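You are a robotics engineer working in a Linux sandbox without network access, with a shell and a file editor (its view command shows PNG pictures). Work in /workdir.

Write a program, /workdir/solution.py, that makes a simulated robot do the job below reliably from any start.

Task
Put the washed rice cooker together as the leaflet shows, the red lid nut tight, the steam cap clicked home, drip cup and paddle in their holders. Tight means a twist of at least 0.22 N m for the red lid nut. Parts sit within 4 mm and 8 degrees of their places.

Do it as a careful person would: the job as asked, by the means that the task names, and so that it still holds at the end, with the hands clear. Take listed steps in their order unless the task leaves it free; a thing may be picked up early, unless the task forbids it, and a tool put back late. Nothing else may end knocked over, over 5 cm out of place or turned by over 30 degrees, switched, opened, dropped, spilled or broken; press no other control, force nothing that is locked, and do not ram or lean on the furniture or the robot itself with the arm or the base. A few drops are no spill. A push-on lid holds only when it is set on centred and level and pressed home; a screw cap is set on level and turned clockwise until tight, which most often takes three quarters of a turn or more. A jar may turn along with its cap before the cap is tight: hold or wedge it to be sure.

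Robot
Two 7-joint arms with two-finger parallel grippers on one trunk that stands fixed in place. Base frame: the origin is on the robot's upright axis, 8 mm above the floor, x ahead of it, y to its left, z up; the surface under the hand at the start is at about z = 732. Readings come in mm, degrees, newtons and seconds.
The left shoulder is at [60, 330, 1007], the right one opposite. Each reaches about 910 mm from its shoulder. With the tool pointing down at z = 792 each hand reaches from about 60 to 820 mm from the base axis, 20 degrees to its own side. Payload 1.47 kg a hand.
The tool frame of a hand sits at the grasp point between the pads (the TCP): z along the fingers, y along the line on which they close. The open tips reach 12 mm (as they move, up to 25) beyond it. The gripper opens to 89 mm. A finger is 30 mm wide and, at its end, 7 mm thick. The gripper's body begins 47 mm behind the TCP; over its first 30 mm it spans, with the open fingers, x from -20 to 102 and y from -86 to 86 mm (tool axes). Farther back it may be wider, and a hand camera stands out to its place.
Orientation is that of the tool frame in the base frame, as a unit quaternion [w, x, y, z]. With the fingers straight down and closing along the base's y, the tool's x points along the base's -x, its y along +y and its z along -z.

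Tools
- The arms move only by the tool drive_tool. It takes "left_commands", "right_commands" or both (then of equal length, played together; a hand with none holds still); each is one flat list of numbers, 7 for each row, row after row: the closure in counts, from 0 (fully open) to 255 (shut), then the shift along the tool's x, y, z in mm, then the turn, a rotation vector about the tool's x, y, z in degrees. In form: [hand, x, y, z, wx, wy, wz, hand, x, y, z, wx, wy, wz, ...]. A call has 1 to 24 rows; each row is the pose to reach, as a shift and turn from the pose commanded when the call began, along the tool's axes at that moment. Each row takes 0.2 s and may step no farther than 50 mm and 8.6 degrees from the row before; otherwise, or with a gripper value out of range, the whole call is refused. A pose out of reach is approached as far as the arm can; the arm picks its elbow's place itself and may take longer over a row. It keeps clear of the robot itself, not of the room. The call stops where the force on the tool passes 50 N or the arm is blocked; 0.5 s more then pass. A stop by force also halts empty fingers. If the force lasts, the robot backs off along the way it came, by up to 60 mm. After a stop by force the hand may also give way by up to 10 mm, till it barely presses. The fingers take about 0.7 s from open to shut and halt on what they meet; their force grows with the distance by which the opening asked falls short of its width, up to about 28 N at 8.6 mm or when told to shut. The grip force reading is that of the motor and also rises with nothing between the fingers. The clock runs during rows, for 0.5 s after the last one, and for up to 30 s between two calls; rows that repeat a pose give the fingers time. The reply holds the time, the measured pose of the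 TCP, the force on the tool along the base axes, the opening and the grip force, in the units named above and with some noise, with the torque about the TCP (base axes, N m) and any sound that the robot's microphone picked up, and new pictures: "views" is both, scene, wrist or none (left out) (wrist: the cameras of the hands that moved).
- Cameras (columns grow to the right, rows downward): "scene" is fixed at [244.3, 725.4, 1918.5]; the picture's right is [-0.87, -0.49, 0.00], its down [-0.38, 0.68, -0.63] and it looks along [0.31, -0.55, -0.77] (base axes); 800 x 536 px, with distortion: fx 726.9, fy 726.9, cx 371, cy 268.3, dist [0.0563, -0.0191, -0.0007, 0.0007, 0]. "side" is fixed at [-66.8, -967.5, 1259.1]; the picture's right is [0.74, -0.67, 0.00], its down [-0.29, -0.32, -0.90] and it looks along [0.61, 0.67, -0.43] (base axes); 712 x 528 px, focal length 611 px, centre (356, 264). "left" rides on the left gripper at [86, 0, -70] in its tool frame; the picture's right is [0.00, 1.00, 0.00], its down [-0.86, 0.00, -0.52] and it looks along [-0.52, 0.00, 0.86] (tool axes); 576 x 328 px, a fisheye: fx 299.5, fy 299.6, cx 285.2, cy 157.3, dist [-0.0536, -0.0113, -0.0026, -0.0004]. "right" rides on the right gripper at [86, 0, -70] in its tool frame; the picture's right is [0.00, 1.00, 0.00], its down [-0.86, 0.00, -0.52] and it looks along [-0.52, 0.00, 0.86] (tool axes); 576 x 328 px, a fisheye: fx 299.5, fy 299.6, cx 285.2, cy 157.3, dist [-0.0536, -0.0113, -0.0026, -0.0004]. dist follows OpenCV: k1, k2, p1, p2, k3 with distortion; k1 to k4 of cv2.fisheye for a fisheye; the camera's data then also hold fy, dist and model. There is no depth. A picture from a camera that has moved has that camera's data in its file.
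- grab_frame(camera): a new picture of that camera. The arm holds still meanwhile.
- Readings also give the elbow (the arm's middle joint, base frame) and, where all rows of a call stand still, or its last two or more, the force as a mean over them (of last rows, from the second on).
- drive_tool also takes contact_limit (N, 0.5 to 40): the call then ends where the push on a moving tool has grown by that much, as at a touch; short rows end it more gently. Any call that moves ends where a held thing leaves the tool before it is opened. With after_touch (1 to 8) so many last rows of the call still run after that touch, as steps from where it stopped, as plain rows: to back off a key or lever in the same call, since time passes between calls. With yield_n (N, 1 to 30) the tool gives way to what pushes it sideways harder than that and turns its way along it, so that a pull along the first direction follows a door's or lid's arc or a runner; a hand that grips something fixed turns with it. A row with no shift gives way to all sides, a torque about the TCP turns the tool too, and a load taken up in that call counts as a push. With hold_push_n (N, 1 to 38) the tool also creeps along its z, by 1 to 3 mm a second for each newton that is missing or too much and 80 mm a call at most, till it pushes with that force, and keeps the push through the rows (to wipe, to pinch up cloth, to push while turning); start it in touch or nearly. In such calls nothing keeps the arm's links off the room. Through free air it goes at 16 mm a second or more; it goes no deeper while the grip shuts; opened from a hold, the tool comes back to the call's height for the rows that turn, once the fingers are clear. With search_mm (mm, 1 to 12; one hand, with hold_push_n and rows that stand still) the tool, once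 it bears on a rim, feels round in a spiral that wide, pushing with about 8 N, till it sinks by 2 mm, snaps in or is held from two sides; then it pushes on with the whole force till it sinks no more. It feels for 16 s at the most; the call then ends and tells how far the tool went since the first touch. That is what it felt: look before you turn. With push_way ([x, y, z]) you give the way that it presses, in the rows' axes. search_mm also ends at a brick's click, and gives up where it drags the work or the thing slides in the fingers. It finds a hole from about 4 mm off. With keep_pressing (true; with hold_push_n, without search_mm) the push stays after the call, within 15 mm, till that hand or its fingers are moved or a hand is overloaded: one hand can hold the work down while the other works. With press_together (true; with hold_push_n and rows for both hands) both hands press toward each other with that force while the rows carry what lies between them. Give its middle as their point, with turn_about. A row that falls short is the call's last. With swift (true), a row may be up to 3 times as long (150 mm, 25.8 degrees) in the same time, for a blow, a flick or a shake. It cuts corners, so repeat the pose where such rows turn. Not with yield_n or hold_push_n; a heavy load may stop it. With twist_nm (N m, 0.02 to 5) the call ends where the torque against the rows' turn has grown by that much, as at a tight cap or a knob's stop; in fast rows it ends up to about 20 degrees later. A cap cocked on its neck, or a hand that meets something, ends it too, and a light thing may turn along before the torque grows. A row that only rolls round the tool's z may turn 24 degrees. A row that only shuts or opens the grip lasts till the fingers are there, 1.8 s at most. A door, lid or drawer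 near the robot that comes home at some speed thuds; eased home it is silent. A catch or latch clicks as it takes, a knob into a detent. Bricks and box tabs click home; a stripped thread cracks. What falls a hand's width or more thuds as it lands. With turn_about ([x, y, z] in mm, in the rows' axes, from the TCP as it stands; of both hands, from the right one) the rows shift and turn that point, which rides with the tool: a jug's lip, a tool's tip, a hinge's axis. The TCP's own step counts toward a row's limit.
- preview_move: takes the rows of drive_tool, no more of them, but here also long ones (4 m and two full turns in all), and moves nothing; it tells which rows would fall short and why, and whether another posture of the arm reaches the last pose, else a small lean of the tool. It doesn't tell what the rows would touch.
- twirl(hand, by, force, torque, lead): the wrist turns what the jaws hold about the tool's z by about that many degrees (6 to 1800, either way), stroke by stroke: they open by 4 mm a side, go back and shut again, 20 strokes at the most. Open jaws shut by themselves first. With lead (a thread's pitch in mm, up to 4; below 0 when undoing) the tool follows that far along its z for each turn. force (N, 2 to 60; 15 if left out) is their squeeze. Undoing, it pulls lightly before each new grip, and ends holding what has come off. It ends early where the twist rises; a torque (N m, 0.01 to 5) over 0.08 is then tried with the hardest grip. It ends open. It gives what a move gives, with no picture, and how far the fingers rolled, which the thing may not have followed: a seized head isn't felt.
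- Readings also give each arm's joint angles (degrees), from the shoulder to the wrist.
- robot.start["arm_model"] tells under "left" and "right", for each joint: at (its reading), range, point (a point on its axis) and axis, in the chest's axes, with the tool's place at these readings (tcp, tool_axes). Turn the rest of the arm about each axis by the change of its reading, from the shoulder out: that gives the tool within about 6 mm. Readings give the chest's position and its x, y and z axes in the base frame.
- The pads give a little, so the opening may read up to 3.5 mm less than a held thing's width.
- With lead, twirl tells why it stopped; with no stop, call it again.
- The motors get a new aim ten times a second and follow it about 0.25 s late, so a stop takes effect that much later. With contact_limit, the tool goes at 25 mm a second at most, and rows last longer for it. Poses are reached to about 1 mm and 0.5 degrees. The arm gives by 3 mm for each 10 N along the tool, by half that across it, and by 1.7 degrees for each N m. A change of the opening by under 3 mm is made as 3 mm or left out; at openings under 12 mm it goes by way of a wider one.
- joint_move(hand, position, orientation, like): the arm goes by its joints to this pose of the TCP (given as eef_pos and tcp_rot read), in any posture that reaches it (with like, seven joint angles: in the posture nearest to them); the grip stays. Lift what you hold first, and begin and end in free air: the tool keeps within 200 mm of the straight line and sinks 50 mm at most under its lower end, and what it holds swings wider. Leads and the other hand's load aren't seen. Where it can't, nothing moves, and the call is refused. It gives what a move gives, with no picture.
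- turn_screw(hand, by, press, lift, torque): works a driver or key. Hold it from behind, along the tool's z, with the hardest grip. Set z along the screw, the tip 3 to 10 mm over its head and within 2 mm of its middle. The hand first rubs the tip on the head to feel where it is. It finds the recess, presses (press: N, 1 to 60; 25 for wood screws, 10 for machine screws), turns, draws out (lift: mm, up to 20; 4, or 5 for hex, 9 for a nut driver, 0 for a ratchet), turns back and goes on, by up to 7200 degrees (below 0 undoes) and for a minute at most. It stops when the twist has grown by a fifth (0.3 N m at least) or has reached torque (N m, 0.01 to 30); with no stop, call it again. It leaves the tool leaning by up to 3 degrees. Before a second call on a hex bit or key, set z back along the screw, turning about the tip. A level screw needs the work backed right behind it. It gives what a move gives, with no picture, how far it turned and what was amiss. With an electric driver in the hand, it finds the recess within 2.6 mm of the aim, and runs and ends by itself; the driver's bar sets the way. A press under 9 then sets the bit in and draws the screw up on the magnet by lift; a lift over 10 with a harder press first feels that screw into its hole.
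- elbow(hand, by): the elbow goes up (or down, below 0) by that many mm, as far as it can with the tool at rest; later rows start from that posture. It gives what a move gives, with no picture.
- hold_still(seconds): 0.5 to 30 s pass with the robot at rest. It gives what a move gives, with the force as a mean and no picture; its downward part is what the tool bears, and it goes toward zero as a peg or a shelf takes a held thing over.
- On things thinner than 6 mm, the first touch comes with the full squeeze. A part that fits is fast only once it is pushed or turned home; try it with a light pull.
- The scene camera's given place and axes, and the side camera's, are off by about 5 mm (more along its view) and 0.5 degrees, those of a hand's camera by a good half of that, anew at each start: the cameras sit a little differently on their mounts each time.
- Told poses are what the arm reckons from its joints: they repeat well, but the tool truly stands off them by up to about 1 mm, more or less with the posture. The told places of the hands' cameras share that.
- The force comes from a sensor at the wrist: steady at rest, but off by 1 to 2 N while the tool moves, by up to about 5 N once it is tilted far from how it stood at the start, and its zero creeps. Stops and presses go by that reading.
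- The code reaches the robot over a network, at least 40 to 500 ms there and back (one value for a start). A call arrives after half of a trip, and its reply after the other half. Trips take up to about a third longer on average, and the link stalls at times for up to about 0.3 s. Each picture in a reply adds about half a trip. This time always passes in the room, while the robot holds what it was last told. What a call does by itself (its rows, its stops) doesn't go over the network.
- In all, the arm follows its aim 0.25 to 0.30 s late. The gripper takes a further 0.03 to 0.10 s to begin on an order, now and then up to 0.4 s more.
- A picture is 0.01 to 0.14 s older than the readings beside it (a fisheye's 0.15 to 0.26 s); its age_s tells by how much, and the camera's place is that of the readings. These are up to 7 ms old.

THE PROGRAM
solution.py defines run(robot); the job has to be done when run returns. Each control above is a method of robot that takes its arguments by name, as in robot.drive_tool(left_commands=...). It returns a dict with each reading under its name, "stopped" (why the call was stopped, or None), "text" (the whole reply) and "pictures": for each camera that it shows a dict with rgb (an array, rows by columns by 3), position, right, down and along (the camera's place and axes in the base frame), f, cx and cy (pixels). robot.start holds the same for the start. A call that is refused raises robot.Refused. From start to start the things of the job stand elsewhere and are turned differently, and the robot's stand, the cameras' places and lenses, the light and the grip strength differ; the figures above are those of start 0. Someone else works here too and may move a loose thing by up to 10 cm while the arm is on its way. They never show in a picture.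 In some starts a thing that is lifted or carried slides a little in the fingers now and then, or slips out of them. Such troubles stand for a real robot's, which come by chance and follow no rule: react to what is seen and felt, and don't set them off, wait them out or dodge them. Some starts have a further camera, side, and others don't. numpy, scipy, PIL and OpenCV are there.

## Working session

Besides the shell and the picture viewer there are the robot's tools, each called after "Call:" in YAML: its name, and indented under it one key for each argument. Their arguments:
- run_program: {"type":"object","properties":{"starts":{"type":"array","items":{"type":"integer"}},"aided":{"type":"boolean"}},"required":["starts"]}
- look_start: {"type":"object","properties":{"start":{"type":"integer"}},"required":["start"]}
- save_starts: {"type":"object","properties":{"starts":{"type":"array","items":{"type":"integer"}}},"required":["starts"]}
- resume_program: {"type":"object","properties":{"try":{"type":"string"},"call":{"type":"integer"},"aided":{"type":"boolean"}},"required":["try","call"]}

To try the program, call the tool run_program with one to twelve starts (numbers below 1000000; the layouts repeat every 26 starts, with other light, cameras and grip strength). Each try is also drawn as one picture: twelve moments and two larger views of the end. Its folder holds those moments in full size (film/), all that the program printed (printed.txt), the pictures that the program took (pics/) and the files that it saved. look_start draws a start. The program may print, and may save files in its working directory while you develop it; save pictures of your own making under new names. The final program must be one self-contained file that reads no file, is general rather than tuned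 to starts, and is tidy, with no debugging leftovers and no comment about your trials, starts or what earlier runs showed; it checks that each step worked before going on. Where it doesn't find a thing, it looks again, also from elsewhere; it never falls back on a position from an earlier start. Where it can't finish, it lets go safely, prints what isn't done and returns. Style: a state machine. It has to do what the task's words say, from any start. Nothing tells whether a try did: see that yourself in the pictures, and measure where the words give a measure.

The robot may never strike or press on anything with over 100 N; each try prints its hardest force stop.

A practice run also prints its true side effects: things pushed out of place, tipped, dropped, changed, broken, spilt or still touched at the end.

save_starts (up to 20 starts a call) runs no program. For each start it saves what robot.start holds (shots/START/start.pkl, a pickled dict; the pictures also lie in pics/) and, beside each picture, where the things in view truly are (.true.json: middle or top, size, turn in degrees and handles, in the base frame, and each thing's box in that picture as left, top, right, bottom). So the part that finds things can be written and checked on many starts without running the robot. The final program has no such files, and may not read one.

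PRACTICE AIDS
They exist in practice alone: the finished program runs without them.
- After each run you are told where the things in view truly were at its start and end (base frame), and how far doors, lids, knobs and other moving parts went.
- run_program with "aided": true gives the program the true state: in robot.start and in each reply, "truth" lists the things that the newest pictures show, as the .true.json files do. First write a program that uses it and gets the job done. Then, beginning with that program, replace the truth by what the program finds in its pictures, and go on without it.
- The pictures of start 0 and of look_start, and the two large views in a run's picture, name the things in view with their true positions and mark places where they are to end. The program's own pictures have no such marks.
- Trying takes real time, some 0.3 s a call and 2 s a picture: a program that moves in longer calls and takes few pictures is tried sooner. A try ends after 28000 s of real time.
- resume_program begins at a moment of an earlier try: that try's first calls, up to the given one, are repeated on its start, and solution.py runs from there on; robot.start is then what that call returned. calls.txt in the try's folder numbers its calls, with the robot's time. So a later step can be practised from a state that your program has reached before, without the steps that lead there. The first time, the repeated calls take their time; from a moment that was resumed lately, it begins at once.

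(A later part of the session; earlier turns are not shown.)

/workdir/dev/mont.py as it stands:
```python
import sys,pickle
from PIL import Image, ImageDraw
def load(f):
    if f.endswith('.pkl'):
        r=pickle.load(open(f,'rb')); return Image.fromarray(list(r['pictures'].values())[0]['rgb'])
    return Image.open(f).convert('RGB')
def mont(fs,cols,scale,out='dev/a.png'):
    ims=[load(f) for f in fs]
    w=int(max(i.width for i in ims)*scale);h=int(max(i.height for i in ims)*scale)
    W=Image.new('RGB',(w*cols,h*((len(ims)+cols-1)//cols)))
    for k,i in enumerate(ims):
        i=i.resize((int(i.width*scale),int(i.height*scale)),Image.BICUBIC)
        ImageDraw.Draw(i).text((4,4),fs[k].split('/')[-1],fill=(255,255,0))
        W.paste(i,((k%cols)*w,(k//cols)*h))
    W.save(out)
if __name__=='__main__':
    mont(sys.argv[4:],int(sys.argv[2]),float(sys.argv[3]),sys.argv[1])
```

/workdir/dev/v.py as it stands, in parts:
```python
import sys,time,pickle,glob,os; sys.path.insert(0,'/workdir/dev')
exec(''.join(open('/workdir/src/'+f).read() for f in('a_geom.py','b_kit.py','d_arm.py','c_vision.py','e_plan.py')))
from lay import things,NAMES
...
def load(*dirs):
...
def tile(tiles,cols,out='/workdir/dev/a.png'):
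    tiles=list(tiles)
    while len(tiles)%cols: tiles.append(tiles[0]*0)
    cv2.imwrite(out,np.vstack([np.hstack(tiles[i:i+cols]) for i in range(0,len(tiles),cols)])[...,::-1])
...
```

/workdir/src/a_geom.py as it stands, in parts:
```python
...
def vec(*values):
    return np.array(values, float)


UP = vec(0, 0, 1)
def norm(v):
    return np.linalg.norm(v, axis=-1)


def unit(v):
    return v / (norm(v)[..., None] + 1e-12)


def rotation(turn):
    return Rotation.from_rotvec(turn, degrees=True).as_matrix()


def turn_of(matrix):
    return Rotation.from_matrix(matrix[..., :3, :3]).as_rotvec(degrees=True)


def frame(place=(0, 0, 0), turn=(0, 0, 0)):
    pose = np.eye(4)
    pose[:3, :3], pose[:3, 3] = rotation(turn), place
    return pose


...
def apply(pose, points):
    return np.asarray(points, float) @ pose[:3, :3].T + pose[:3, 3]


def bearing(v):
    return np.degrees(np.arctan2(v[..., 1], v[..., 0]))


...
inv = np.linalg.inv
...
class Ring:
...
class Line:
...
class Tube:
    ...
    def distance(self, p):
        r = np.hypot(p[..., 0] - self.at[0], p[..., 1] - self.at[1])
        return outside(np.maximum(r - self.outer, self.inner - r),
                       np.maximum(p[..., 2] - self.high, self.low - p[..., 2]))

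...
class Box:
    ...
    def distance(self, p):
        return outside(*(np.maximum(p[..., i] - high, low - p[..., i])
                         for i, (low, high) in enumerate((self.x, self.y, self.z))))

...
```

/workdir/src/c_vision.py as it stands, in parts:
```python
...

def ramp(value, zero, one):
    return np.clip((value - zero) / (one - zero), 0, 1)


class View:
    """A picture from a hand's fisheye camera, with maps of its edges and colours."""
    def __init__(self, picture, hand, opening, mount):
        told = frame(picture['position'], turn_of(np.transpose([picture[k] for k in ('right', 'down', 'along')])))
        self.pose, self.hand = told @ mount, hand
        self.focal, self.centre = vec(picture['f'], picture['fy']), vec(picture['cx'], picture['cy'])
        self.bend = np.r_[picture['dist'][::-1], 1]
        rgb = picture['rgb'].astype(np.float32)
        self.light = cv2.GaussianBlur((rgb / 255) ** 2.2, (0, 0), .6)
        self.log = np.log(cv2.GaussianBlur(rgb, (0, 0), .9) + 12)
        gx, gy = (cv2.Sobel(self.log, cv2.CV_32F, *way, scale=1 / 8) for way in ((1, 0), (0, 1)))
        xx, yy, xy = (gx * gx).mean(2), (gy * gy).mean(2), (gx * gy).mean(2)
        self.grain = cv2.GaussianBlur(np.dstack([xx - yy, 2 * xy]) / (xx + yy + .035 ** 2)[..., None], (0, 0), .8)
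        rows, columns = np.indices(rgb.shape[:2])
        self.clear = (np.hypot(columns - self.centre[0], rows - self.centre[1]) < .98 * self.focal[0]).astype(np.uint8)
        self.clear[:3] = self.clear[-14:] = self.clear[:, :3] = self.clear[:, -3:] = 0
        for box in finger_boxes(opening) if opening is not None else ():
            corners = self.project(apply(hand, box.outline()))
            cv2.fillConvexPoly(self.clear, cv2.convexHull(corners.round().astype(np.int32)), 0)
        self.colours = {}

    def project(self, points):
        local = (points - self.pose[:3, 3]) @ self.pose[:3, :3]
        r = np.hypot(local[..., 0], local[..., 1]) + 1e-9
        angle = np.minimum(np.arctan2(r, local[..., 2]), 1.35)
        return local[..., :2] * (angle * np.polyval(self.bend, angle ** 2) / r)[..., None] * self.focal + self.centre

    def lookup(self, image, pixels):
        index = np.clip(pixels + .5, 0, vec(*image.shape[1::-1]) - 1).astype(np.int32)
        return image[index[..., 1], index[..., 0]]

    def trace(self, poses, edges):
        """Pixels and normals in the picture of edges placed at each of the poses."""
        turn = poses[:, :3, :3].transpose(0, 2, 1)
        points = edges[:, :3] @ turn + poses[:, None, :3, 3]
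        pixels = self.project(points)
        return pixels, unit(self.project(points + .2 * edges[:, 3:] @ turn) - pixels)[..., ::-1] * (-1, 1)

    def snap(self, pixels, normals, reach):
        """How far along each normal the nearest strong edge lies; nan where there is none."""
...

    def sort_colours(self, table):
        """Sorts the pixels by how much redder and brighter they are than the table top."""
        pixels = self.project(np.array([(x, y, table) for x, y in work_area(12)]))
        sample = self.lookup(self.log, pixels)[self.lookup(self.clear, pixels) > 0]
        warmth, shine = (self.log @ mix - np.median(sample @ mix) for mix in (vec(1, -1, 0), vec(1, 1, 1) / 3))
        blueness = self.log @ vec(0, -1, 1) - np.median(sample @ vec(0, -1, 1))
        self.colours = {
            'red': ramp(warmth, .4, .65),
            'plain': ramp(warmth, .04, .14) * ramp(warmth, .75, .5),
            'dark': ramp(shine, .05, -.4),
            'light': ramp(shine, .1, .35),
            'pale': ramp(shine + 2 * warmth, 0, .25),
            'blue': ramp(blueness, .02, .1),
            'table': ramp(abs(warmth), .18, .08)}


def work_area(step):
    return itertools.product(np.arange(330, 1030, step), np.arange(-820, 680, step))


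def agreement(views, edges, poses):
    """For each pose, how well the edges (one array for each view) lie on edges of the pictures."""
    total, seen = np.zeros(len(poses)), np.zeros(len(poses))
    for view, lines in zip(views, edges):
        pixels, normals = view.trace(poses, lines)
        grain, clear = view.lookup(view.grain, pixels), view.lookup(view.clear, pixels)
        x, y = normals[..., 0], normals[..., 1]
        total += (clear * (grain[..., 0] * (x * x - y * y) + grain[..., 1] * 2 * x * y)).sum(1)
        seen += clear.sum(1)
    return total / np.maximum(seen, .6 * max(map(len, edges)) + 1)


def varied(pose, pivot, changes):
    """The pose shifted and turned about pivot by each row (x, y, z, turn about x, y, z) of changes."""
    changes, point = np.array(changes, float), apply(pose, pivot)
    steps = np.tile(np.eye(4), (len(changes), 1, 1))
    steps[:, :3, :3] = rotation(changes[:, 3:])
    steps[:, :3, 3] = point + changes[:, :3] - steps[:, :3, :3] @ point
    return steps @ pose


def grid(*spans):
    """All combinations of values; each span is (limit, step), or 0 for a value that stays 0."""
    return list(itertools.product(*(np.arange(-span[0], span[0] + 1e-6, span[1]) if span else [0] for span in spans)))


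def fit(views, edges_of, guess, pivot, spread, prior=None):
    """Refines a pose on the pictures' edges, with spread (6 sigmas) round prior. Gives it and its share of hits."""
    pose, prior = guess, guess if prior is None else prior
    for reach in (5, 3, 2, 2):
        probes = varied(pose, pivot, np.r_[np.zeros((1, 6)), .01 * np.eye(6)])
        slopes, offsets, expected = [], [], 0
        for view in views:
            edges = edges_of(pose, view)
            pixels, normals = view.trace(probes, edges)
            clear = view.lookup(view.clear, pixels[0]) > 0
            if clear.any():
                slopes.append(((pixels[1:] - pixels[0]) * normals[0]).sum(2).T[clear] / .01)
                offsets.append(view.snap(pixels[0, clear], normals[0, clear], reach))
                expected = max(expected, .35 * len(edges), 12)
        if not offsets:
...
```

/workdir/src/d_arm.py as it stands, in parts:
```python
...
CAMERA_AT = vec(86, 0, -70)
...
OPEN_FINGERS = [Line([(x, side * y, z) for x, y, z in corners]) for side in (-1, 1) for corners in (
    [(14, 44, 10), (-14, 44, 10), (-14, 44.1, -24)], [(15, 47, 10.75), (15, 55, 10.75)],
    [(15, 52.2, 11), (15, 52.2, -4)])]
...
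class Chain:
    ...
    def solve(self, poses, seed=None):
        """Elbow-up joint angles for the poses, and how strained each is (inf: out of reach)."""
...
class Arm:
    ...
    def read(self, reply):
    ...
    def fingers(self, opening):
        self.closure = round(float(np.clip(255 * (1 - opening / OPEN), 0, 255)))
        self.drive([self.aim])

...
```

```bash
cd /workdir && cat > dev/c1.py <<'E'
from v import *
def ring(r,z,at=(0,0),n=12): return [(at[0]+r*math.cos(a),at[1]+r*math.sin(a),z) for a in np.arange(n)*6.283/n]
PATCH={'body':ring(92,125),'pot':ring(82,94),'insert':ring(45,16),'gasket':ring(79,14),'plate':ring(65,10),'lid':ring(72,24),'nut':ring(10,24),'weight':ring(5,26),'cup':[(x,y,z) for x in(-15,0,15) for y in(-4,4) for z in(10,30)],'block':[(x,y,22) for x in(-55,-5,10) for y in(-40,10,40)],'pin':ring(2,30),'cap':ring(14,25)}
RAD={'body':150,'pot':125,'insert':85,'gasket':100,'plate':105,'lid':110,'nut':45,'weight':35,'cup':65,'block':100,'pin':20,'cap':30}
D={n:[] for n in PATCH}; TB=[]
M=np.array([[1,-1,0],[1/3,1/3,1/3],[0,-1,1]]).T
for d in sorted(glob.glob('/workdir/runs/01[46]_*')):
    for v in load(d.split('/')[-1]):
        tz=[t['foot_top_z'][0] for n,t in v.T.items() if n not in('cap','pin','paddle')][0]
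        px=v.project(np.array([(x,y,tz) for x,y in work_area(12)])); s=v.lookup(v.log,px)[v.lookup(v.clear,px)>0]@M; g=np.median(s,0); TB.append(g)
        for n in PATCH:
            if n in v.P and norm((v.P[n]-v.pose)[:2,3])<330:
                p=v.project(apply(v.P[n],PATCH[n])); k=v.lookup(v.clear,p)>0; q=v.project(apply(v.P[n],ring(RAD[n],0,n=24))); kq=v.lookup(v.clear,q)>0
                if k.mean()>.7 and kq.any():
                    a=np.median(v.lookup(v.log,p)[k]@M,0); b=np.median(v.lookup(v.log,q)[kq]@M,0); D[n].append(np.r_[a-g,a-b,b-g])
print('table abs',np.percentile(TB,[0,50,100],0).T)
for n,a in D.items():
    P=np.percentile(a,[2,50,98],0).T
    print('%-6s %3d'%(n,len(a)),' | '.join(' '.join('%s %.2f %.2f %.2f'%('wsb'[j],*P[3*i+j]) for j in range(3)) for i in (0,2)))
E
python dev/c1.py; python dev/mont.py dev/a.png 4 0.8 runs/016_start{100,108,119,104}/0[0247]*.pkl
```

```text
table abs [[-0.36 -0.2  -0.07]
 [ 4.5   4.84  5.16]
 [-0.09 -0.02  0.14]]
body    47 w 0.12 0.18 0.27 s -0.02 0.28 0.53 b -0.07 0.01 0.07 | w -0.04 0.04 0.21 s -0.39 -0.13 0.12 b -0.04 0.01 0.04
pot     22 w 0.13 0.26 0.34 s -0.69 -0.57 -0.38 b -0.11 -0.01 0.07 | w -0.14 -0.02 0.01 s -0.31 -0.14 -0.04 b -0.02 -0.00 0.01
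insert  43 w 0.11 0.18 0.27 s -0.05 0.50 0.76 b -0.08 0.00 0.08 | w -0.06 -0.02 0.04 s -0.15 0.07 0.22 b -0.02 0.01 0.02
gasket  33 w 0.10 0.16 0.24 s 0.05 0.24 0.57 b -0.04 0.03 0.08 | w -0.08 -0.03 0.01 s -0.53 -0.18 0.06 b -0.02 0.00 0.01
plate   24 w 0.13 0.20 0.30 s -0.27 -0.00 0.29 b -0.10 -0.01 0.04 | w -0.10 -0.06 -0.03 s -0.15 -0.04 0.10 b -0.02 0.00 0.02
lid     22 w 0.13 0.20 0.25 s 0.26 0.57 0.79 b -0.11 -0.04 0.02 | w -0.11 -0.07 -0.02 s -0.46 -0.26 -0.03 b -0.04 -0.01 0.01
nut     31 w 0.26 0.82 1.09 s -0.63 -0.18 0.51 b -0.24 -0.01 0.12 | w -0.07 -0.00 0.05 s -0.16 0.15 0.28 b -0.03 0.01 0.03
weight  44 w 0.09 0.17 0.26 s -0.99 -0.59 -0.12 b -0.04 0.05 0.10 | w -0.09 -0.01 0.04 s -0.35 0.05 0.29 b -0.01 0.01 0.03
cup     18 w 0.02 0.10 0.19 s 0.05 0.27 0.36 b -0.02 0.06 0.10 | w -0.14 -0.08 -0.04 s -0.45 -0.07 0.03 b -0.05 -0.01 0.01
block   34 w -0.07 0.05 0.13 s 0.17 0.39 0.64 b -0.03 0.07 0.13 | w -0.09 -0.01 0.02 s -0.02 0.09 0.22 b -0.01 0.00 0.02
pin     30 w 0.62 0.90 1.18 s -0.32 0.04 0.26 b -0.57 -0.10 0.16 | w -0.06 0.05 0.13 s 0.15 0.34 0.61 b -0.03 0.07 0.13
cap     35 w 0.08 0.16 0.24 s -0.82 -0.41 -0.11 b -0.03 0.06 0.11 | w -0.08 0.03 0.12 s -0.05 0.29 0.60 b -0.02 0.08 0.13
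```

View /workdir/dev/a.png

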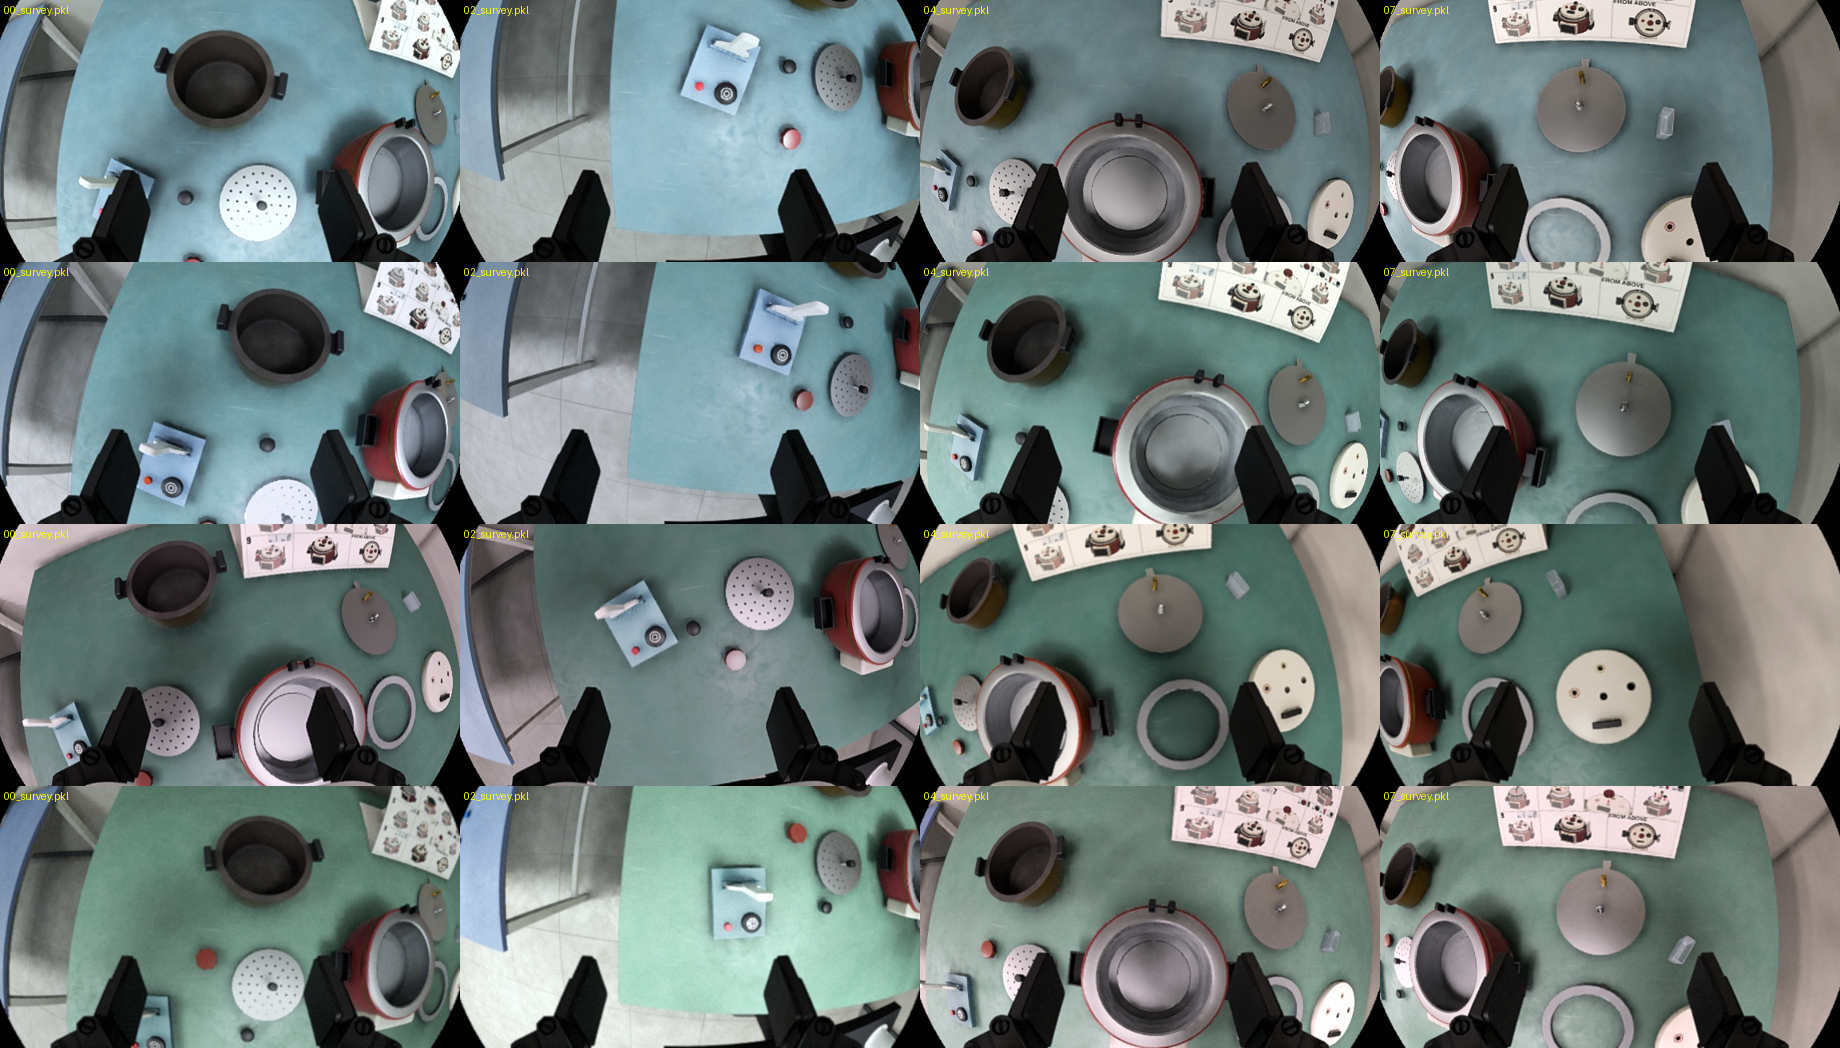

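```bash
cd /workdir && ls runs/012_start9 runs/009_start9 | tr '\n' ' '; python dev/mont.py dev/a.png 3 1.1 runs/012_start9/*{cap_hover,cap_over,pin_hover,pin_over,weight_hover,weight_over,weight_after}.pkl runs/013_start23/{01,03,10,17}_*.pkl runs/009_start9/*nut_over.pkl
```

```text
runs/009_start9: 01_nut_hover.pkl 02_nut_held.pkl 03_nut_over.pkl 04_nut_down.pkl 05_nut_tw.pkl 06_nut_tw.pkl 07_nut_tw.pkl 08_nut_tw.pkl 09_nut_tw.pkl 10_nut_tw.pkl 11_nut_tw.pkl 12_nut_tw.pkl 13_nut_tw.pkl 14_nut_tw.pkl 15_nut_tw.pkl 16_nut_tw.pkl 17_nut_tw.pkl 18_nut_tw.pkl calls.txt film film.png pics printed.txt solution.py  runs/012_start9: 01_nut_tw.pkl 02_nut_tw.pkl 03_nut_tw.pkl 04_nut_tw.pkl 05_nut_tw.pkl 06_nut_tw.pkl 07_nut_tw.pkl 08_nut_after.pkl 09_cap_hover.pkl 10_cap_held.pkl 11_cap_over.pkl 12_cap_down.pkl 13_cap_down.pkl 14_cap_down.pkl 15_cap_down.pkl 16_cap_down.pkl 17_cap_down.pkl 18_cap_down.pkl 19_cap_down.pkl 20_cap_after.pkl 21_pin_hover.pkl 22_pin_held.pkl 23_pin_over.pkl 24_pin_down.pkl 25_pin_after.pkl 26_weight_hover.pkl 27_weight_held.pkl 28_weight_over.pkl 29_weight_down.pkl 30_weight_after.pkl 31_paddle_hover.pkl 32_paddle_held.pkl 33_paddle_over.pkl 34_paddle_down.pkl 35_paddle_after.pkl 36_cup_hover.pkl 37_cup_held.pkl 38_cup_over.pkl 39_cup_down.pkl 40_cup_after.pkl 41_cup_hover.pkl 42_cup_held.pkl 43_cup_over.pkl 44_cup_down.pkl 45_cup_after.pkl calls.txt film film.png pics printed.txt solution.py 
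```

View /workdir/dev/a.png

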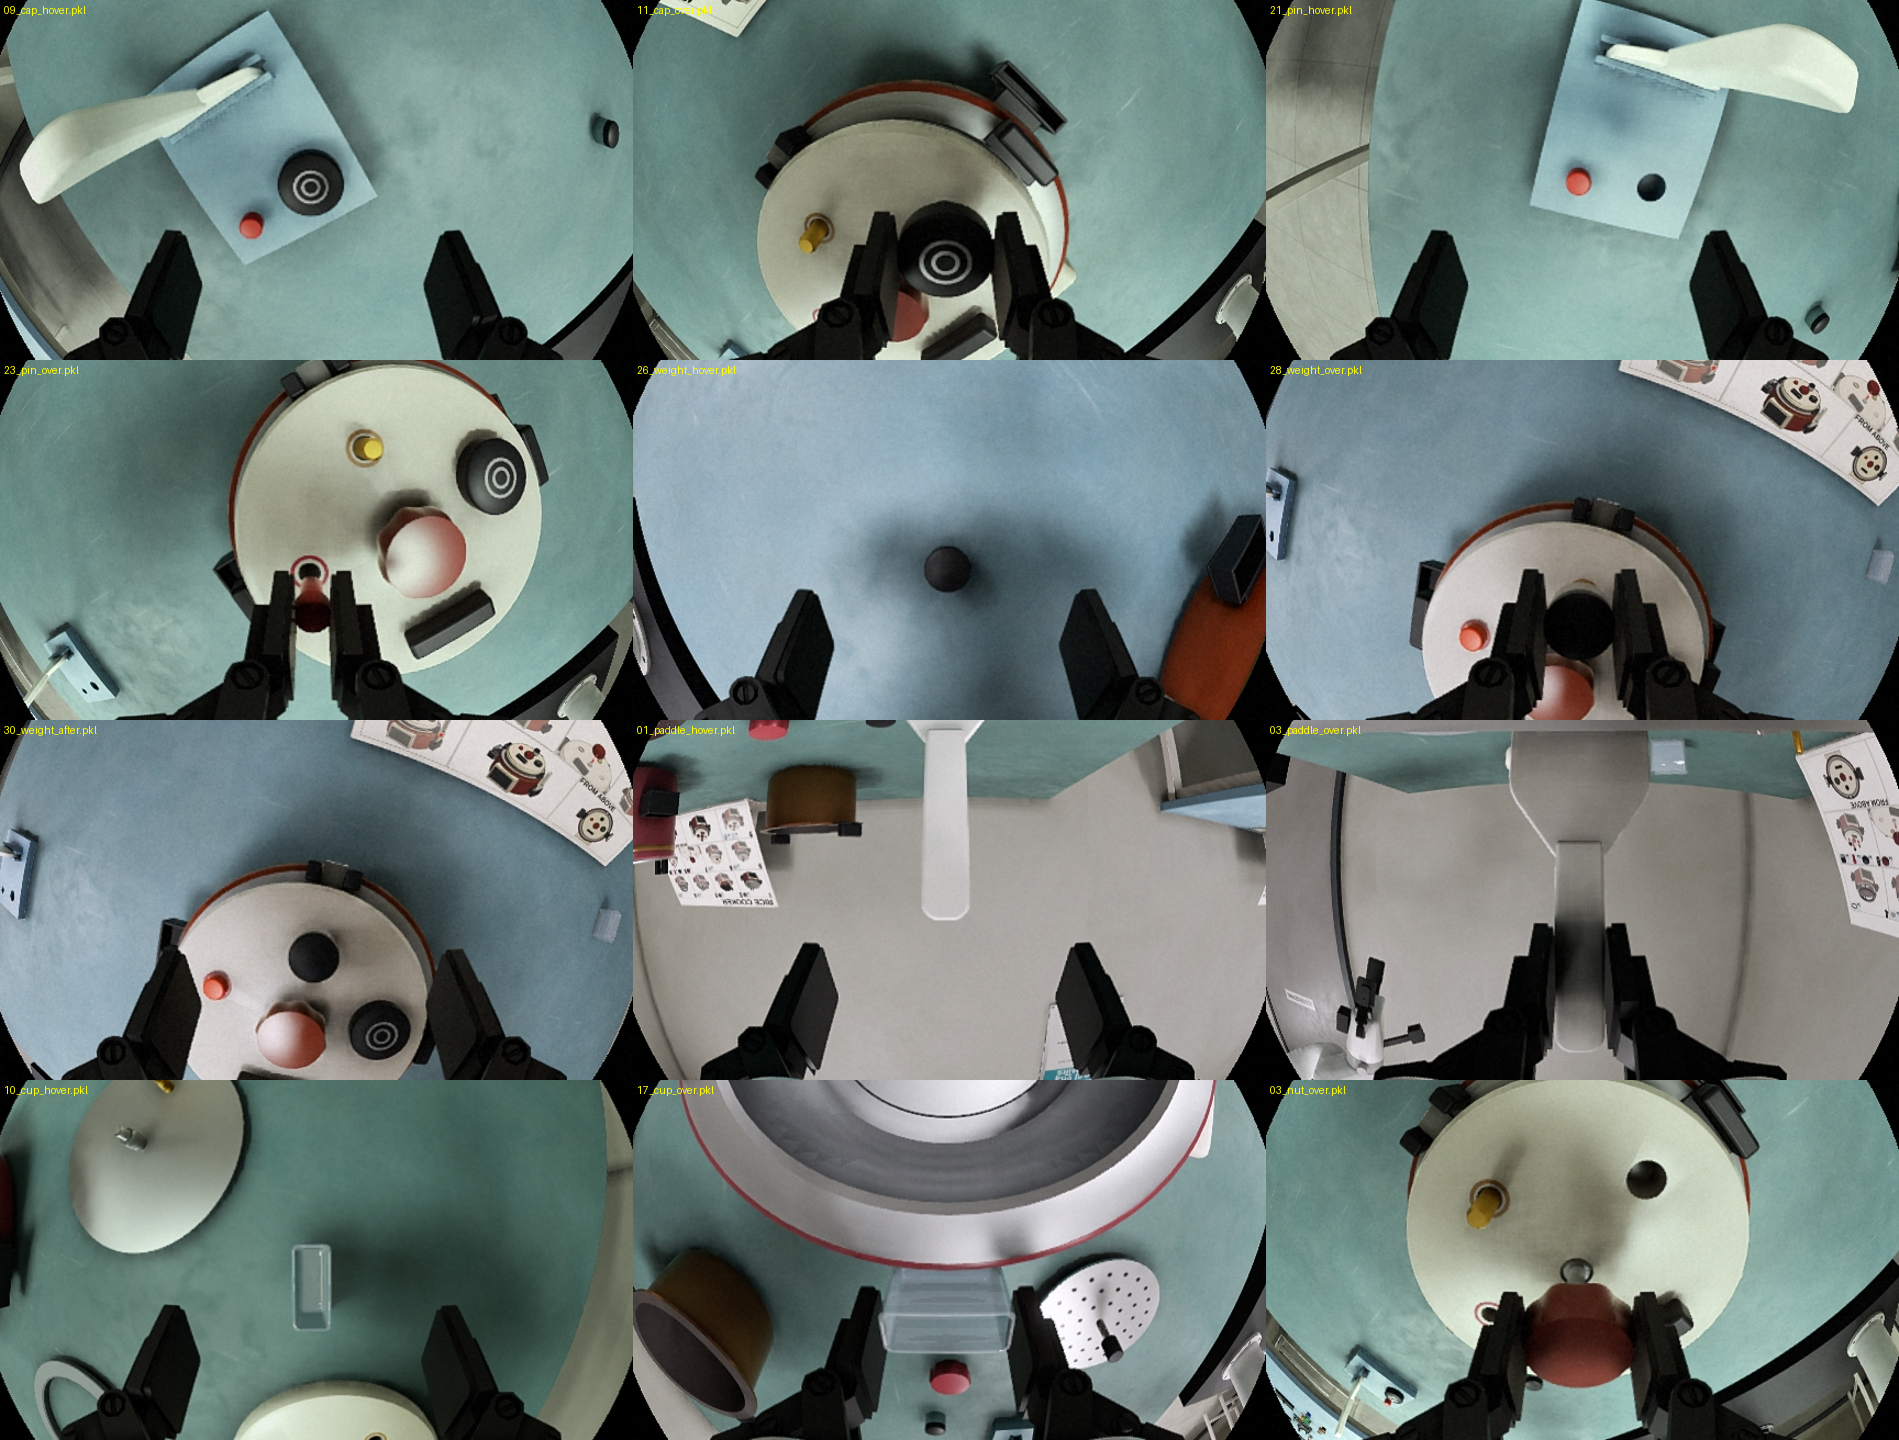

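```bash
cd /workdir && mkdir -p old && cp -r src old/src1 && cp -r dev/v.py dev/v2.py old/ && cat > src/b_kit.py <<'E'
# ---------------------------------------------------------------- the kit
# Each thing is described standing upright, with its foot at z = 0 and x pointing away from the user.

ROUND = tuple(range(0, 360, 15))
TWOFOLD = (0, 180)
WARMER, REDDER = vec(7, -7, 0), vec(1.8, -1.8, 0)
LIGHTER, DARKER, PALER = vec(1.5, 1.5, 1.5), vec(-1, -1, -1), vec(4, -2, 1)


@dataclass
class Blob:
    """At height z round a thing's axis, there is more of this colour at radius inner than at outer."""
    inner: float
    outer: float
    z: float
    colour: np.ndarray


@dataclass
class Hold:
    """A family of grips: the pads close on width round point, and stay above point's height."""
    point: tuple
    width: float
    headings: tuple
    leans: tuple
    play: float = 14
    cost: float = 0
    seats: bool = True
    rest: np.ndarray = field(default_factory=frame)


@dataclass
class Part:
    """Solids take up room; marks are edges to see, the outline first. The part slides by entry into its seat on host."""
    label: str
    solids: list
    marks: list
    blobs: list
    turns: tuple = (0,)
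    holds: list = ()
    host: str = None
    seat: np.ndarray = None
    entry: float = 0
    on_block: np.ndarray = None
    rests: list = field(default_factory=lambda: [frame()])


def rectangle(x, y, z):
    return Line([(x, y, z), (-x, y, z), (-x, -y, z), (x, -y, z), (x, y, z)])


def pair(box):
    return [box, Box(box.x, (-box.y[1], -box.y[0]), box.z, box.bevel)]


POSTS = pair(Box((93.6, 106.2), (8.7, 18), (124, 149), 1.5))
HOLDERS = [Box((-29, 29), (113.2, 143), (48, 72.5), .5), Box((-33, 33), (-137.7, -123.1), (28, 70), .5)]
EARS = pair(Box((-20, 20), (93.5, 106), (92, 112), 2.5))
HANDLE = Box((-57.8, -44.1), (-25.9, 25.9), (24, 40), 2.5)
PADDLE_FLAT = frame((-85, 0, 5), (0, 90, 0))

KIT = {
    'body': Part(
        'cooker body',
        [Tube(106.5, 0, 120, 81), Tube(101, 0, 123, 85), Tube(90, 0, 33), Box((-125, -90), (-56, 56), (0, 100)),
         *POSTS, *HOLDERS],
        [Ring(101.4, 125), Ring(80.8, 122), *POSTS, *HOLDERS],
        [Blob(92, 150, 124, WARMER), Blob(92, 68, 124, LIGHTER)]),
    'block': Part(
        'draining block',
        [Box((-65, 65), (-50, 50), (0, 22)), Box((27, 43), (-35, 35), (0, 42))],
        [rectangle(65, 50, 22)],
        [Blob(44, 88, 22, LIGHTER), Blob(88, 100, 22, 0 * LIGHTER)][:1], TWOFOLD),
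    'pot': Part(
        'inner pot',
        [Tube(79, 0, 94, 75.5), Tube(88, 90, 94, 75.5), Tube(79, 0, 3), *EARS],
        [Ring(87.9, 94.3), Ring(75.4, 94.3), *EARS],
        [Blob(72, 105, 94, DARKER)], TWOFOLD,
        [Hold((0, 100, 96.5), 12, TWOFOLD, range(0, 91, 10))],
        'body', frame((0, 0, 35)), 92),
    'insert': Part(
        'steaming insert',
        [Tube(68.5, 0, 16), Tube(5, 16, 44), Tube(8, 44, 61.5)],
        [Ring(68.7, 16.5), Tube(7.9, 44, 61.4), Ring(7.9, 61.4)],
        [Blob(58, 82, 16, WARMER), Blob(28, 82, 16, WARMER)], ROUND,
        [Hold((0, 0, 38), 16, (0,), (0, 8, 15, 22))],
        'pot', frame((0, 0, 4)), 92),
    'gasket': Part(
        'sealing gasket',
        [Tube(87.3, 8, 14, 70), Tube(74, 0, 14, 70)],
        [Ring(87.3, 14), Ring(69.4, 14)],
        [Blob(78, 102, 14, WARMER), Blob(78, 52, 14, WARMER)], ROUND,
        [Hold((0, 78.3, 5), 19, TWOFOLD, (0, 15, 30))],
        'pot', frame((0, 0, 88)), 8),
    'plate': Part(
        'pressure plate',
        [Tube(86.5, 6, 10), Tube(68, 0, 10), Tube(7, 10, 47), Tube(4.7, 10, 53, at=(52, 0)),
         Box((85, 105.5), (-7.6, 7.6), (6, 10))],
        [Ring(86.5, 10), Line([(87, -7.6, 10), (105.3, -7.6, 10), (105.3, 7.6, 10), (87, 7.6, 10)]),
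         Tube(4.7, 12, 53, at=(52, 0)), Ring(4.7, 53, (52, 0)), Tube(6.8, 12, 30)],
        [Blob(75, 100, 10, WARMER), Blob(35, 100, 10, WARMER)], (0,),
        [Hold((0, 0, 13), 14, ROUND, (0, 15, 30, 45, 55, 65))],
        'gasket', frame((0, 0, 7.6)), 16),
    'lid': Part(
        'lid shell',
        [Tube(88, 0, 19), Tube(85, 0, 23), HANDLE],
        [Ring(86.1, 22), Ring(7.7, 24), Ring(5.5, 24, (52, 0)), Ring(5.3, 24, (12, 52)), Ring(9.4, 24, (12, 52)),
         Ring(8.5, 24, (12, -52)), HANDLE],
        [Blob(74, 108, 23, WARMER), Blob(74, 108, 23, LIGHTER), Blob(28, 108, 23, LIGHTER)], (0,),
        [Hold((-51, 0, 26), 14, (90, 270), (0, 15, -15, 30))],
        'plate', frame((0, 0, 9.4)), 44),
    'nut': Part(
        'red lid nut',
        [Tube(19.5, 0, 22)],
        [Ring(18.9, 23.5)],
        [Blob(11, 42, 22, REDDER)], ROUND,
        [Hold((0, 0, 5), 41, (0,), (0,)), Hold((0, 0, 5), 41, (0,), (20, 40, 55), seats=False)],
        'lid', frame((0, 0, 24)), 14),
    'cap': Part(
        'steam cap',
        [Tube(19, 12, 22), Tube(14, 12, 26), Tube(8, 0, 12)],
        [Ring(19.2, 22.8), Ring(9.7, 26.3), Ring(8.2, 26.3), Ring(5.2, 26.3), Ring(3.7, 26.3)],
        [Blob(14, 30, 24, DARKER)], ROUND,
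        [Hold((0, 0, 15), 38, (0,), (0, 15, 30, 45, 55))],
        'lid', frame((12, -52, 12)), 12, frame((-35, -20, 10))),
    'pin': Part(
        'float pin',
        [Tube(7, 20, 29), Tube(4.5, 0, 20)],
        [Ring(6.9, 29), Tube(4.6, 0, 17), Ring(4.3, 0)],
        [Blob(3, 16, 29, REDDER)], ROUND,
        [Hold((0, 0, 21), 14, (0,), (0, 15, 30, 45, 55))],
        'lid', frame((12, 52, 4)), 20, frame((-40, 25, 5))),
    'weight': Part(
        'pressure weight',
        [Tube(13, 0, 23), Tube(11.5, 0, 25.5)],
        [Ring(11.7, 25.7), Ring(13.2, 17.8)],
        [Blob(6, 32, 24, DARKER), Blob(6, 32, 24, WARMER)], ROUND,
        [Hold((0, 0, 6), 26, (0,), (0, 15, 30, 45))],
        'lid', frame((52, 0, 28)), 16),
    'paddle': Part(
        'rice paddle',
        [Box((-2.5, 2.5), (-28, 28), (0, 62)), Box((-5, 5), (-10, 10), (62, 165))],
        [Box((-5.2, 5.2), (-10, 10), (80, 165), 3),
         *(Line([(0, side * 27.8, 12), (0, side * 27.8, 54.5), (0, side * 10, 81)]) for side in (-1, 1))],
        [], TWOFOLD,
        [Hold((0, 0, 130), 20, (0,), (0, 20, -20, 40, -40)),
         Hold((40, 0, 1.5), 20, (180,), (25, 35, 45, 55), rest=PADDLE_FLAT)],
        'body', frame((0, -131, 30), (0, 0, 90)), 41, frame((35, 0, 5)), [PADDLE_FLAT]),
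    'cup': Part(
        'drip cup',
        pair(Box((-25, 25), (9.5, 11), (0, 48))),
        [rectangle(24.6, 10.6, 48), Box((-24.6, 24.6), (-10.6, 10.6), (0, 48))],
        [Blob(7, 48, 26, PALER)], TWOFOLD,
        [Hold((0, 0, 37), 50, (90,), (0, 15, 30, 45, 60)), Hold((0, 0, 30), 22, (0,), (0, 15, 30, 45)),
         Hold((-14, 0, 30), 22, (0,), (35, 45, 55, 65), cost=1),
         Hold((0, 10.2, 37), 1.5, TWOFOLD, (0, 15, 30), play=8, cost=1)],
        'body', frame((0, 127.8, 50)), 23),
}
ORDER = [name for name, part in KIT.items() if part.host]


E
python - <<'E'
s=open('/workdir/src/c_vision.py').read()
a=s.index("    def sort_colours"); 
s=s[:a].rstrip()+"\n\n\n"
s=s.replace("        self.colours = {}\n","")
s+='''def agreement(views, edges, poses):
    """For each pose, how well the edges (one array for each view) lie on edges of the pictures."""
    total, seen = np.zeros(len(poses)), np.zeros(len(poses))
    for view, lines in zip(views, edges):
        pixels, normals = view.trace(poses, lines)
        grain, clear = view.lookup(view.grain, pixels), view.lookup(view.clear, pixels)
        x, y = normals[..., 0], normals[..., 1]
        total += (clear * (grain[..., 0] * (x * x - y * y) + grain[..., 1] * 2 * x * y)).sum(1)
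        seen += clear.sum(1)
    return total / np.maximum(seen, .6 * max(map(len, edges)) + 1)


def likeness(views, blobs, places):
    """For each place, how well the colours round it suit the blobs."""
    total, seen = np.zeros(len(places)), np.zeros(len(places))
    spokes = Ring(1, 0).edges()[:, :3]
    for view, blob in itertools.product(views, blobs):
        near = view.overlooks(places)
        inner, outer = (view.project(places[near, None] + radius * spokes + blob.z * UP)
                        for radius in (blob.inner, blob.outer))
        clear, image = view.lookup(view.clear, inner) * view.lookup(view.clear, outer), view.log @ blob.colour
        total[near] += (clear * np.clip(view.lookup(image, inner) - view.lookup(image, outer), -.5, 1)).sum(1)
        seen[near] += clear.sum(1)
    return total / np.maximum(seen, 10 * len(blobs))


def varied(pose, changes, pivot=frame()):
    """The pose shifted and turned by each row (x, y, z, turn about x, y, z) of changes, in its frame pivot."""
    changes = np.array(changes, float)
    steps = np.tile(np.eye(4), (len(changes), 1, 1))
    steps[:, :3, :3], steps[:, :3, 3] = rotation(changes[:, 3:]), changes[:, :3]
    return pose @ pivot @ steps @ inv(pivot)


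def grid(*spans):
    """All combinations of values; each span is (limit, step), or 0 for a value that stays 0."""
    return list(itertools.product(*(np.arange(-span[0], span[0] + 1e-6, span[1]) if span else [0] for span in spans)))


def sweep(views, edges, pose, changes, pivot=frame()):
    poses = varied(pose, changes, pivot)
    return poses[agreement(views, edges, poses).argmax()]


def fit(views, edges, guess, spread, prior=None, pivot=frame()):
    """Refines a pose on the pictures' edges, with spread (6 sigmas) round prior. Gives it and its share of hits."""
    pose, prior = guess, guess if prior is None else prior
    stiffness = 1 / np.square(np.maximum(spread, 1e-3))
    for reach in (4, 3, 2, 2):
        probes = varied(pose, np.r_[np.zeros((1, 6)), .01 * np.eye(6)], pivot)
        slopes, offsets = [], []
        for view, lines in zip(views, edges):
            pixels, normals = view.trace(probes, lines)
            clear = view.lookup(view.clear, pixels[0]) > 0
            if clear.any():
                slopes.append(((pixels[1:] - pixels[0]) * normals[0]).sum(2).T[clear] / .01)
                offsets.append(view.snap(pixels[0, clear], normals[0, clear], reach))
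        if not offsets:
            return guess, 0
        slopes, offsets = np.vstack(slopes), np.nan_to_num(np.concatenate(offsets), nan=1e3)
        away, step = inv(prior @ pivot) @ pose @ pivot, np.zeros(6)
        for scale in np.geomspace(reach, reach / 2.2, 6):
            weights = 1 / (1 + ((offsets - slopes @ step) / scale) ** 2) ** 2
            step = np.linalg.solve(slopes.T @ (slopes * weights[:, None]) + np.diag(stiffness),
                                   slopes.T @ (weights * offsets) - stiffness * np.r_[away[:3, 3], turn_of(away)])
        pose = varied(pose, [step], pivot)[0]
    return pose, (abs(offsets - slopes @ step) < 1).sum() / max(len(offsets), .35 * max(map(len, edges)), 10)


def best_fit(fits):
    return max(fits, key=lambda found: found[1])


def camera_mount(pictures):
    """How the camera really sits against its told place, from (picture, hand pose) pairs with open fingers."""
    views = [View(picture, hand, None, frame()) for picture, hand in pictures]
    for view in views:
        view.pose = inv(view.hand) @ view.pose
    edges = [np.vstack([line.edges() for line in OPEN_FINGERS])] * len(views)
    guesses = varied(frame(), grid((9, .75), (9, .75), (6, 2), 0, 0, 0))
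    seen, share = best_fit(fit(views, edges, guess, (5, 5, 5, .3, .3, .3), frame(), frame(CAMERA_AT))
                           for guess in guesses[np.argsort(-agreement(views, edges, guesses))[:4]])
    return inv(views[0].pose) @ inv(seen) @ views[0].pose, share


class World:
    """Where the table and the things are believed to be."""

    def __init__(self):
        self.table = TABLE_ABOUT
        self.poses = {}

    def gap(self, points, skip=(), extra=None):
        """Distance of each point from the nearest thing."""
        gap = np.full(points.shape[:-1], 150.0)
        for name, pose in {**self.poses, **(extra or {})}.items():
            near = norm(points - pose[:3, 3]) < 260
            if name not in skip and near.any():
                local = apply(inv(pose), points[near])
                gap[near] = np.min([gap[near]] + [solid.distance(local) for solid in KIT[name].solids], 0)
        return gap

    def edges(self, name, pose, views):
        """For each view, those of the thing's marks that nothing hides."""
        found = []
        for view in views:
            lines = np.vstack([mark.edges(apply(inv(pose), view.pose[:3, 3])) for mark in KIT[name].marks])
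            points = apply(pose, lines[:, :3])
            rays = points[:, None] + unit(view.pose[:3, 3] - points)[:, None] * np.linspace(2.5, 5, 50).cumsum()[:, None]
            found.append(lines[self.gap(rays, extra={name: pose}).min(1) > -.3])
        return found

    def track(self, name, views, prior, spread, pivot=frame()):
        """Fits a thing that is expected near prior; a fit farther off wins only where it is clearly better."""
        edges = self.edges(name, prior, views)
        near, share = fit(views, edges, prior, spread, prior, pivot)
        loose = np.argsort(spread[:3])[1:]
        spans = [(3 * spread[i], .7) if i in loose else 0 for i in range(6)]
        guess = sweep(views, edges, prior, grid(*spans), pivot)
        far, better = fit(views, self.edges(name, guess, views), guess, spread, prior, pivot)
        return (far, better) if better > share + .08 else (near, share)

    def candidates(self, name, views, places):
        """The few places, clear of the other things, at which the colours suit the thing best."""
        blob = KIT[name].blobs[0]
        scores, found = likeness(views, KIT[name].blobs, places), []
        ring = .8 * blob.inner * Ring(1, 0).edges()[:, :3] + 9 * UP
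        for _ in range(40):
            place, score = places[scores.argmax()], scores.max()
            if score < .35 or len(found) == 4:
                break
            scores[norm(places - place) < 25] = 0
            if self.gap(place + ring, (name,)).min() > 0:
                found.append((place, score))
        return found

    def find(self, name, views, places, leeway=.5):
        """The pose in which the thing stands at one of the places, and how sure that is."""
        part, fits = KIT[name], [(None, 0)]
        for place, score in self.candidates(name, views, places):
            near = [view for view in views if view.overlooks(place)]
            outline = [part.marks[0].edges()] * len(near)
            turns = 0 if isinstance(part.marks[0], Ring) else (90, 6)
            pose = sweep(near, outline, frame(place), grid((14, 2), (14, 2), leeway > 3 and (leeway, 4), 0, 0, turns))
            pose, _ = fit(near, outline, pose, (9, 9, leeway, 0, 0, 9))
            if part.turns != ROUND and not turns:
                poses = varied(pose, grid(0, 0, 0, 0, 0, (180, 12)))
                pose = max((sweep(near, [np.vstack([mark.edges(apply(inv(pose), view.pose[:3, 3])) for mark in part.marks]) for view in near], pose, grid(0, 0, 0, 0, 0, (6, 1))) for pose in poses), key=lambda pose: agreement(near, [np.vstack([mark.edges(apply(inv(pose), view.pose[:3, 3])) for mark in part.marks]) for view in near], pose[None])[0])
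            pose, share = fit(near, self.edges(name, pose, near), pose, (9, 9, leeway, 0, 0, 9))
            fits.append((pose, share * score))
        self.fits = fits
        return best_fit(fits)

    def places(self, around=(680, -70), reach=(350, 750)):
        return vec(*around, self.table) + grid((reach[0], 7), (reach[1], 7), 0)


'''
s=s.replace('''    def lookup(self''','''    def overlooks(self, places):
        """Whether the camera looks down on each place steeply enough."""
        return unit(self.pose[:3, 3] - places)[..., 2] > .68

    def lookup(self''').replace('''def ramp(value, zero, one):
    return np.clip((value - zero) / (one - zero), 0, 1)
''','TABLE_ABOUT = 732\n')
open('/workdir/src/c_vision.py','w').write(s)
s=open('/workdir/dev/v.py').read().replace(",'e_plan.py'","")
open('/workdir/dev/v.py','w').write(s)
E
cat > dev/d1.py <<'E'
from v import *
R={}
for d in sorted(glob.glob('/workdir/runs/016_*'))[int(sys.argv[1]):int(sys.argv[2])]:
    V=load(d.split('/')[-1]); P={}; t=time.time()
    for v in V: P.update(v.P)
    if 'block' not in P: P['block']=P['paddle']@frame((-35,0,-5))
    w=World(); o=[]
    for n in('gasket','lid','pot','body','insert','plate','block','nut','weight','cup'):
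        t0=time.time(); pose,m=w.find(n,V,w.places(),24 if n=='gasket' else 3)
        if pose is None: print(d,n,'none'); continue
        w.poses[n]=pose
        if n=='gasket': w.table=pose[2,3]
        e=(pose-P[n])[:3,3]; per=360/len(KIT[n].turns); ya=(bearing(pose[:3,0])-bearing(P[n][:3,0])+per/2)%per-per/2
        oth=max([f[1] for f in w.fits[1:] if norm((f[0]-P[n])[:3,3])>8]+[0])
        if norm(e)>5 or (abs(ya)>4 and per>20): print(d[-3:],n,'BAD',e,ya,m)
        else: R.setdefault(n,[]).append([*e,ya*(per>20),m,oth,time.time()-t0])
for n,a in R.items():
    a=np.array(a); print('%-6s'%n,len(a),'bias',a[:,:4].mean(0),'sd',a[:,:4].std(0),'merit %.2f %.2f other %.2f t %.1f'%(a[:,4].min(),np.median(a[:,4]),a[:,5].max(),a[:,6].mean()))
E
time python dev/d1.py 0 12
```

```text
100 block BAD [ 385.19 -968.11   -0.99] 2.4195445014107975 0.5019267854236421
100 cup BAD [ 168.51 1224.8     0.45] 50.04499674709095 0.6686643649791849
102 block BAD [-20.86   3.4   -0.2 ] -0.35441466976944014 0.4455003957192239
103 block BAD [ 376.77 -812.94    7.41] -73.45439663696682 0.3858172617096832
104 block BAD [443.62 378.63   1.57] 80.63340817469822 0.44298333923021954
106 block BAD [ 315.1  -918.37   -3.97] -31.40062778738482 0.526038870215416
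108 block BAD [370.08 386.49   0.86] -81.76132510154599 0.4275407642126084
110 weight BAD [ 346.89 -574.64    1.67] 5.999903989813403 0.6707923303047817
116 block BAD [-20.69  -4.91  -0.45] 0.3509322652825375 0.45337794657227926
gasket 12 bias [0.39 0.74 0.05 0.  ] sd [0.69 1.   0.85 0.  ] merit 0.71 0.83 other 0.28 t 1.1
lid    12 bias [0.33 0.88 0.84 0.18] sd [0.67 1.08 1.43 0.34] merit 0.91 0.93 other 0.39 t 2.3
pot    12 bias [ 0.35  0.46 -0.04  0.03] sd [0.77 0.87 0.89 0.41] merit 0.59 0.75 other 0.40 t 3.1
body   12 bias [ 0.33  0.02 -0.06 -0.2 ] sd [0.41 0.63 0.81 0.25] merit 0.58 0.64 other 0.22 t 5.2
insert 12 bias [ 0.35  0.52 -0.26  0.  ] sd [0.61 0.62 1.36 0.  ] merit 0.73 0.88 other 0.26 t 0.7
plate  12 bias [ 0.1   0.65 -0.24  0.15] sd [0.66 0.93 1.01 0.3 ] merit 0.86 0.92 other 0.38 t 1.7
nut    12 bias [ 0.37  0.5  -0.21  0.  ] sd [0.7  0.81 1.14 0.  ] merit 0.66 0.75 other 0.46 t 0.3
weight 11 bias [0.42 0.29 0.35 0.  ] sd [0.93 0.67 1.31 0.  ] merit 0.54 0.69 other 0.51 t 0.6
block  5 bias [ 0.19  1.33 -0.31 -0.01] sd [0.67 0.96 0.79 0.43] merit 0.57 0.74 other 0.60 t 1.5
cup    11 bias [ 0.02  0.01  0.68 -0.93] sd [1.02 1.54 1.25 0.91] merit 0.56 0.70 other 0.57 t 0.8
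real	3m37.661s
user	3m31.232s
sys	0m1.081s
```

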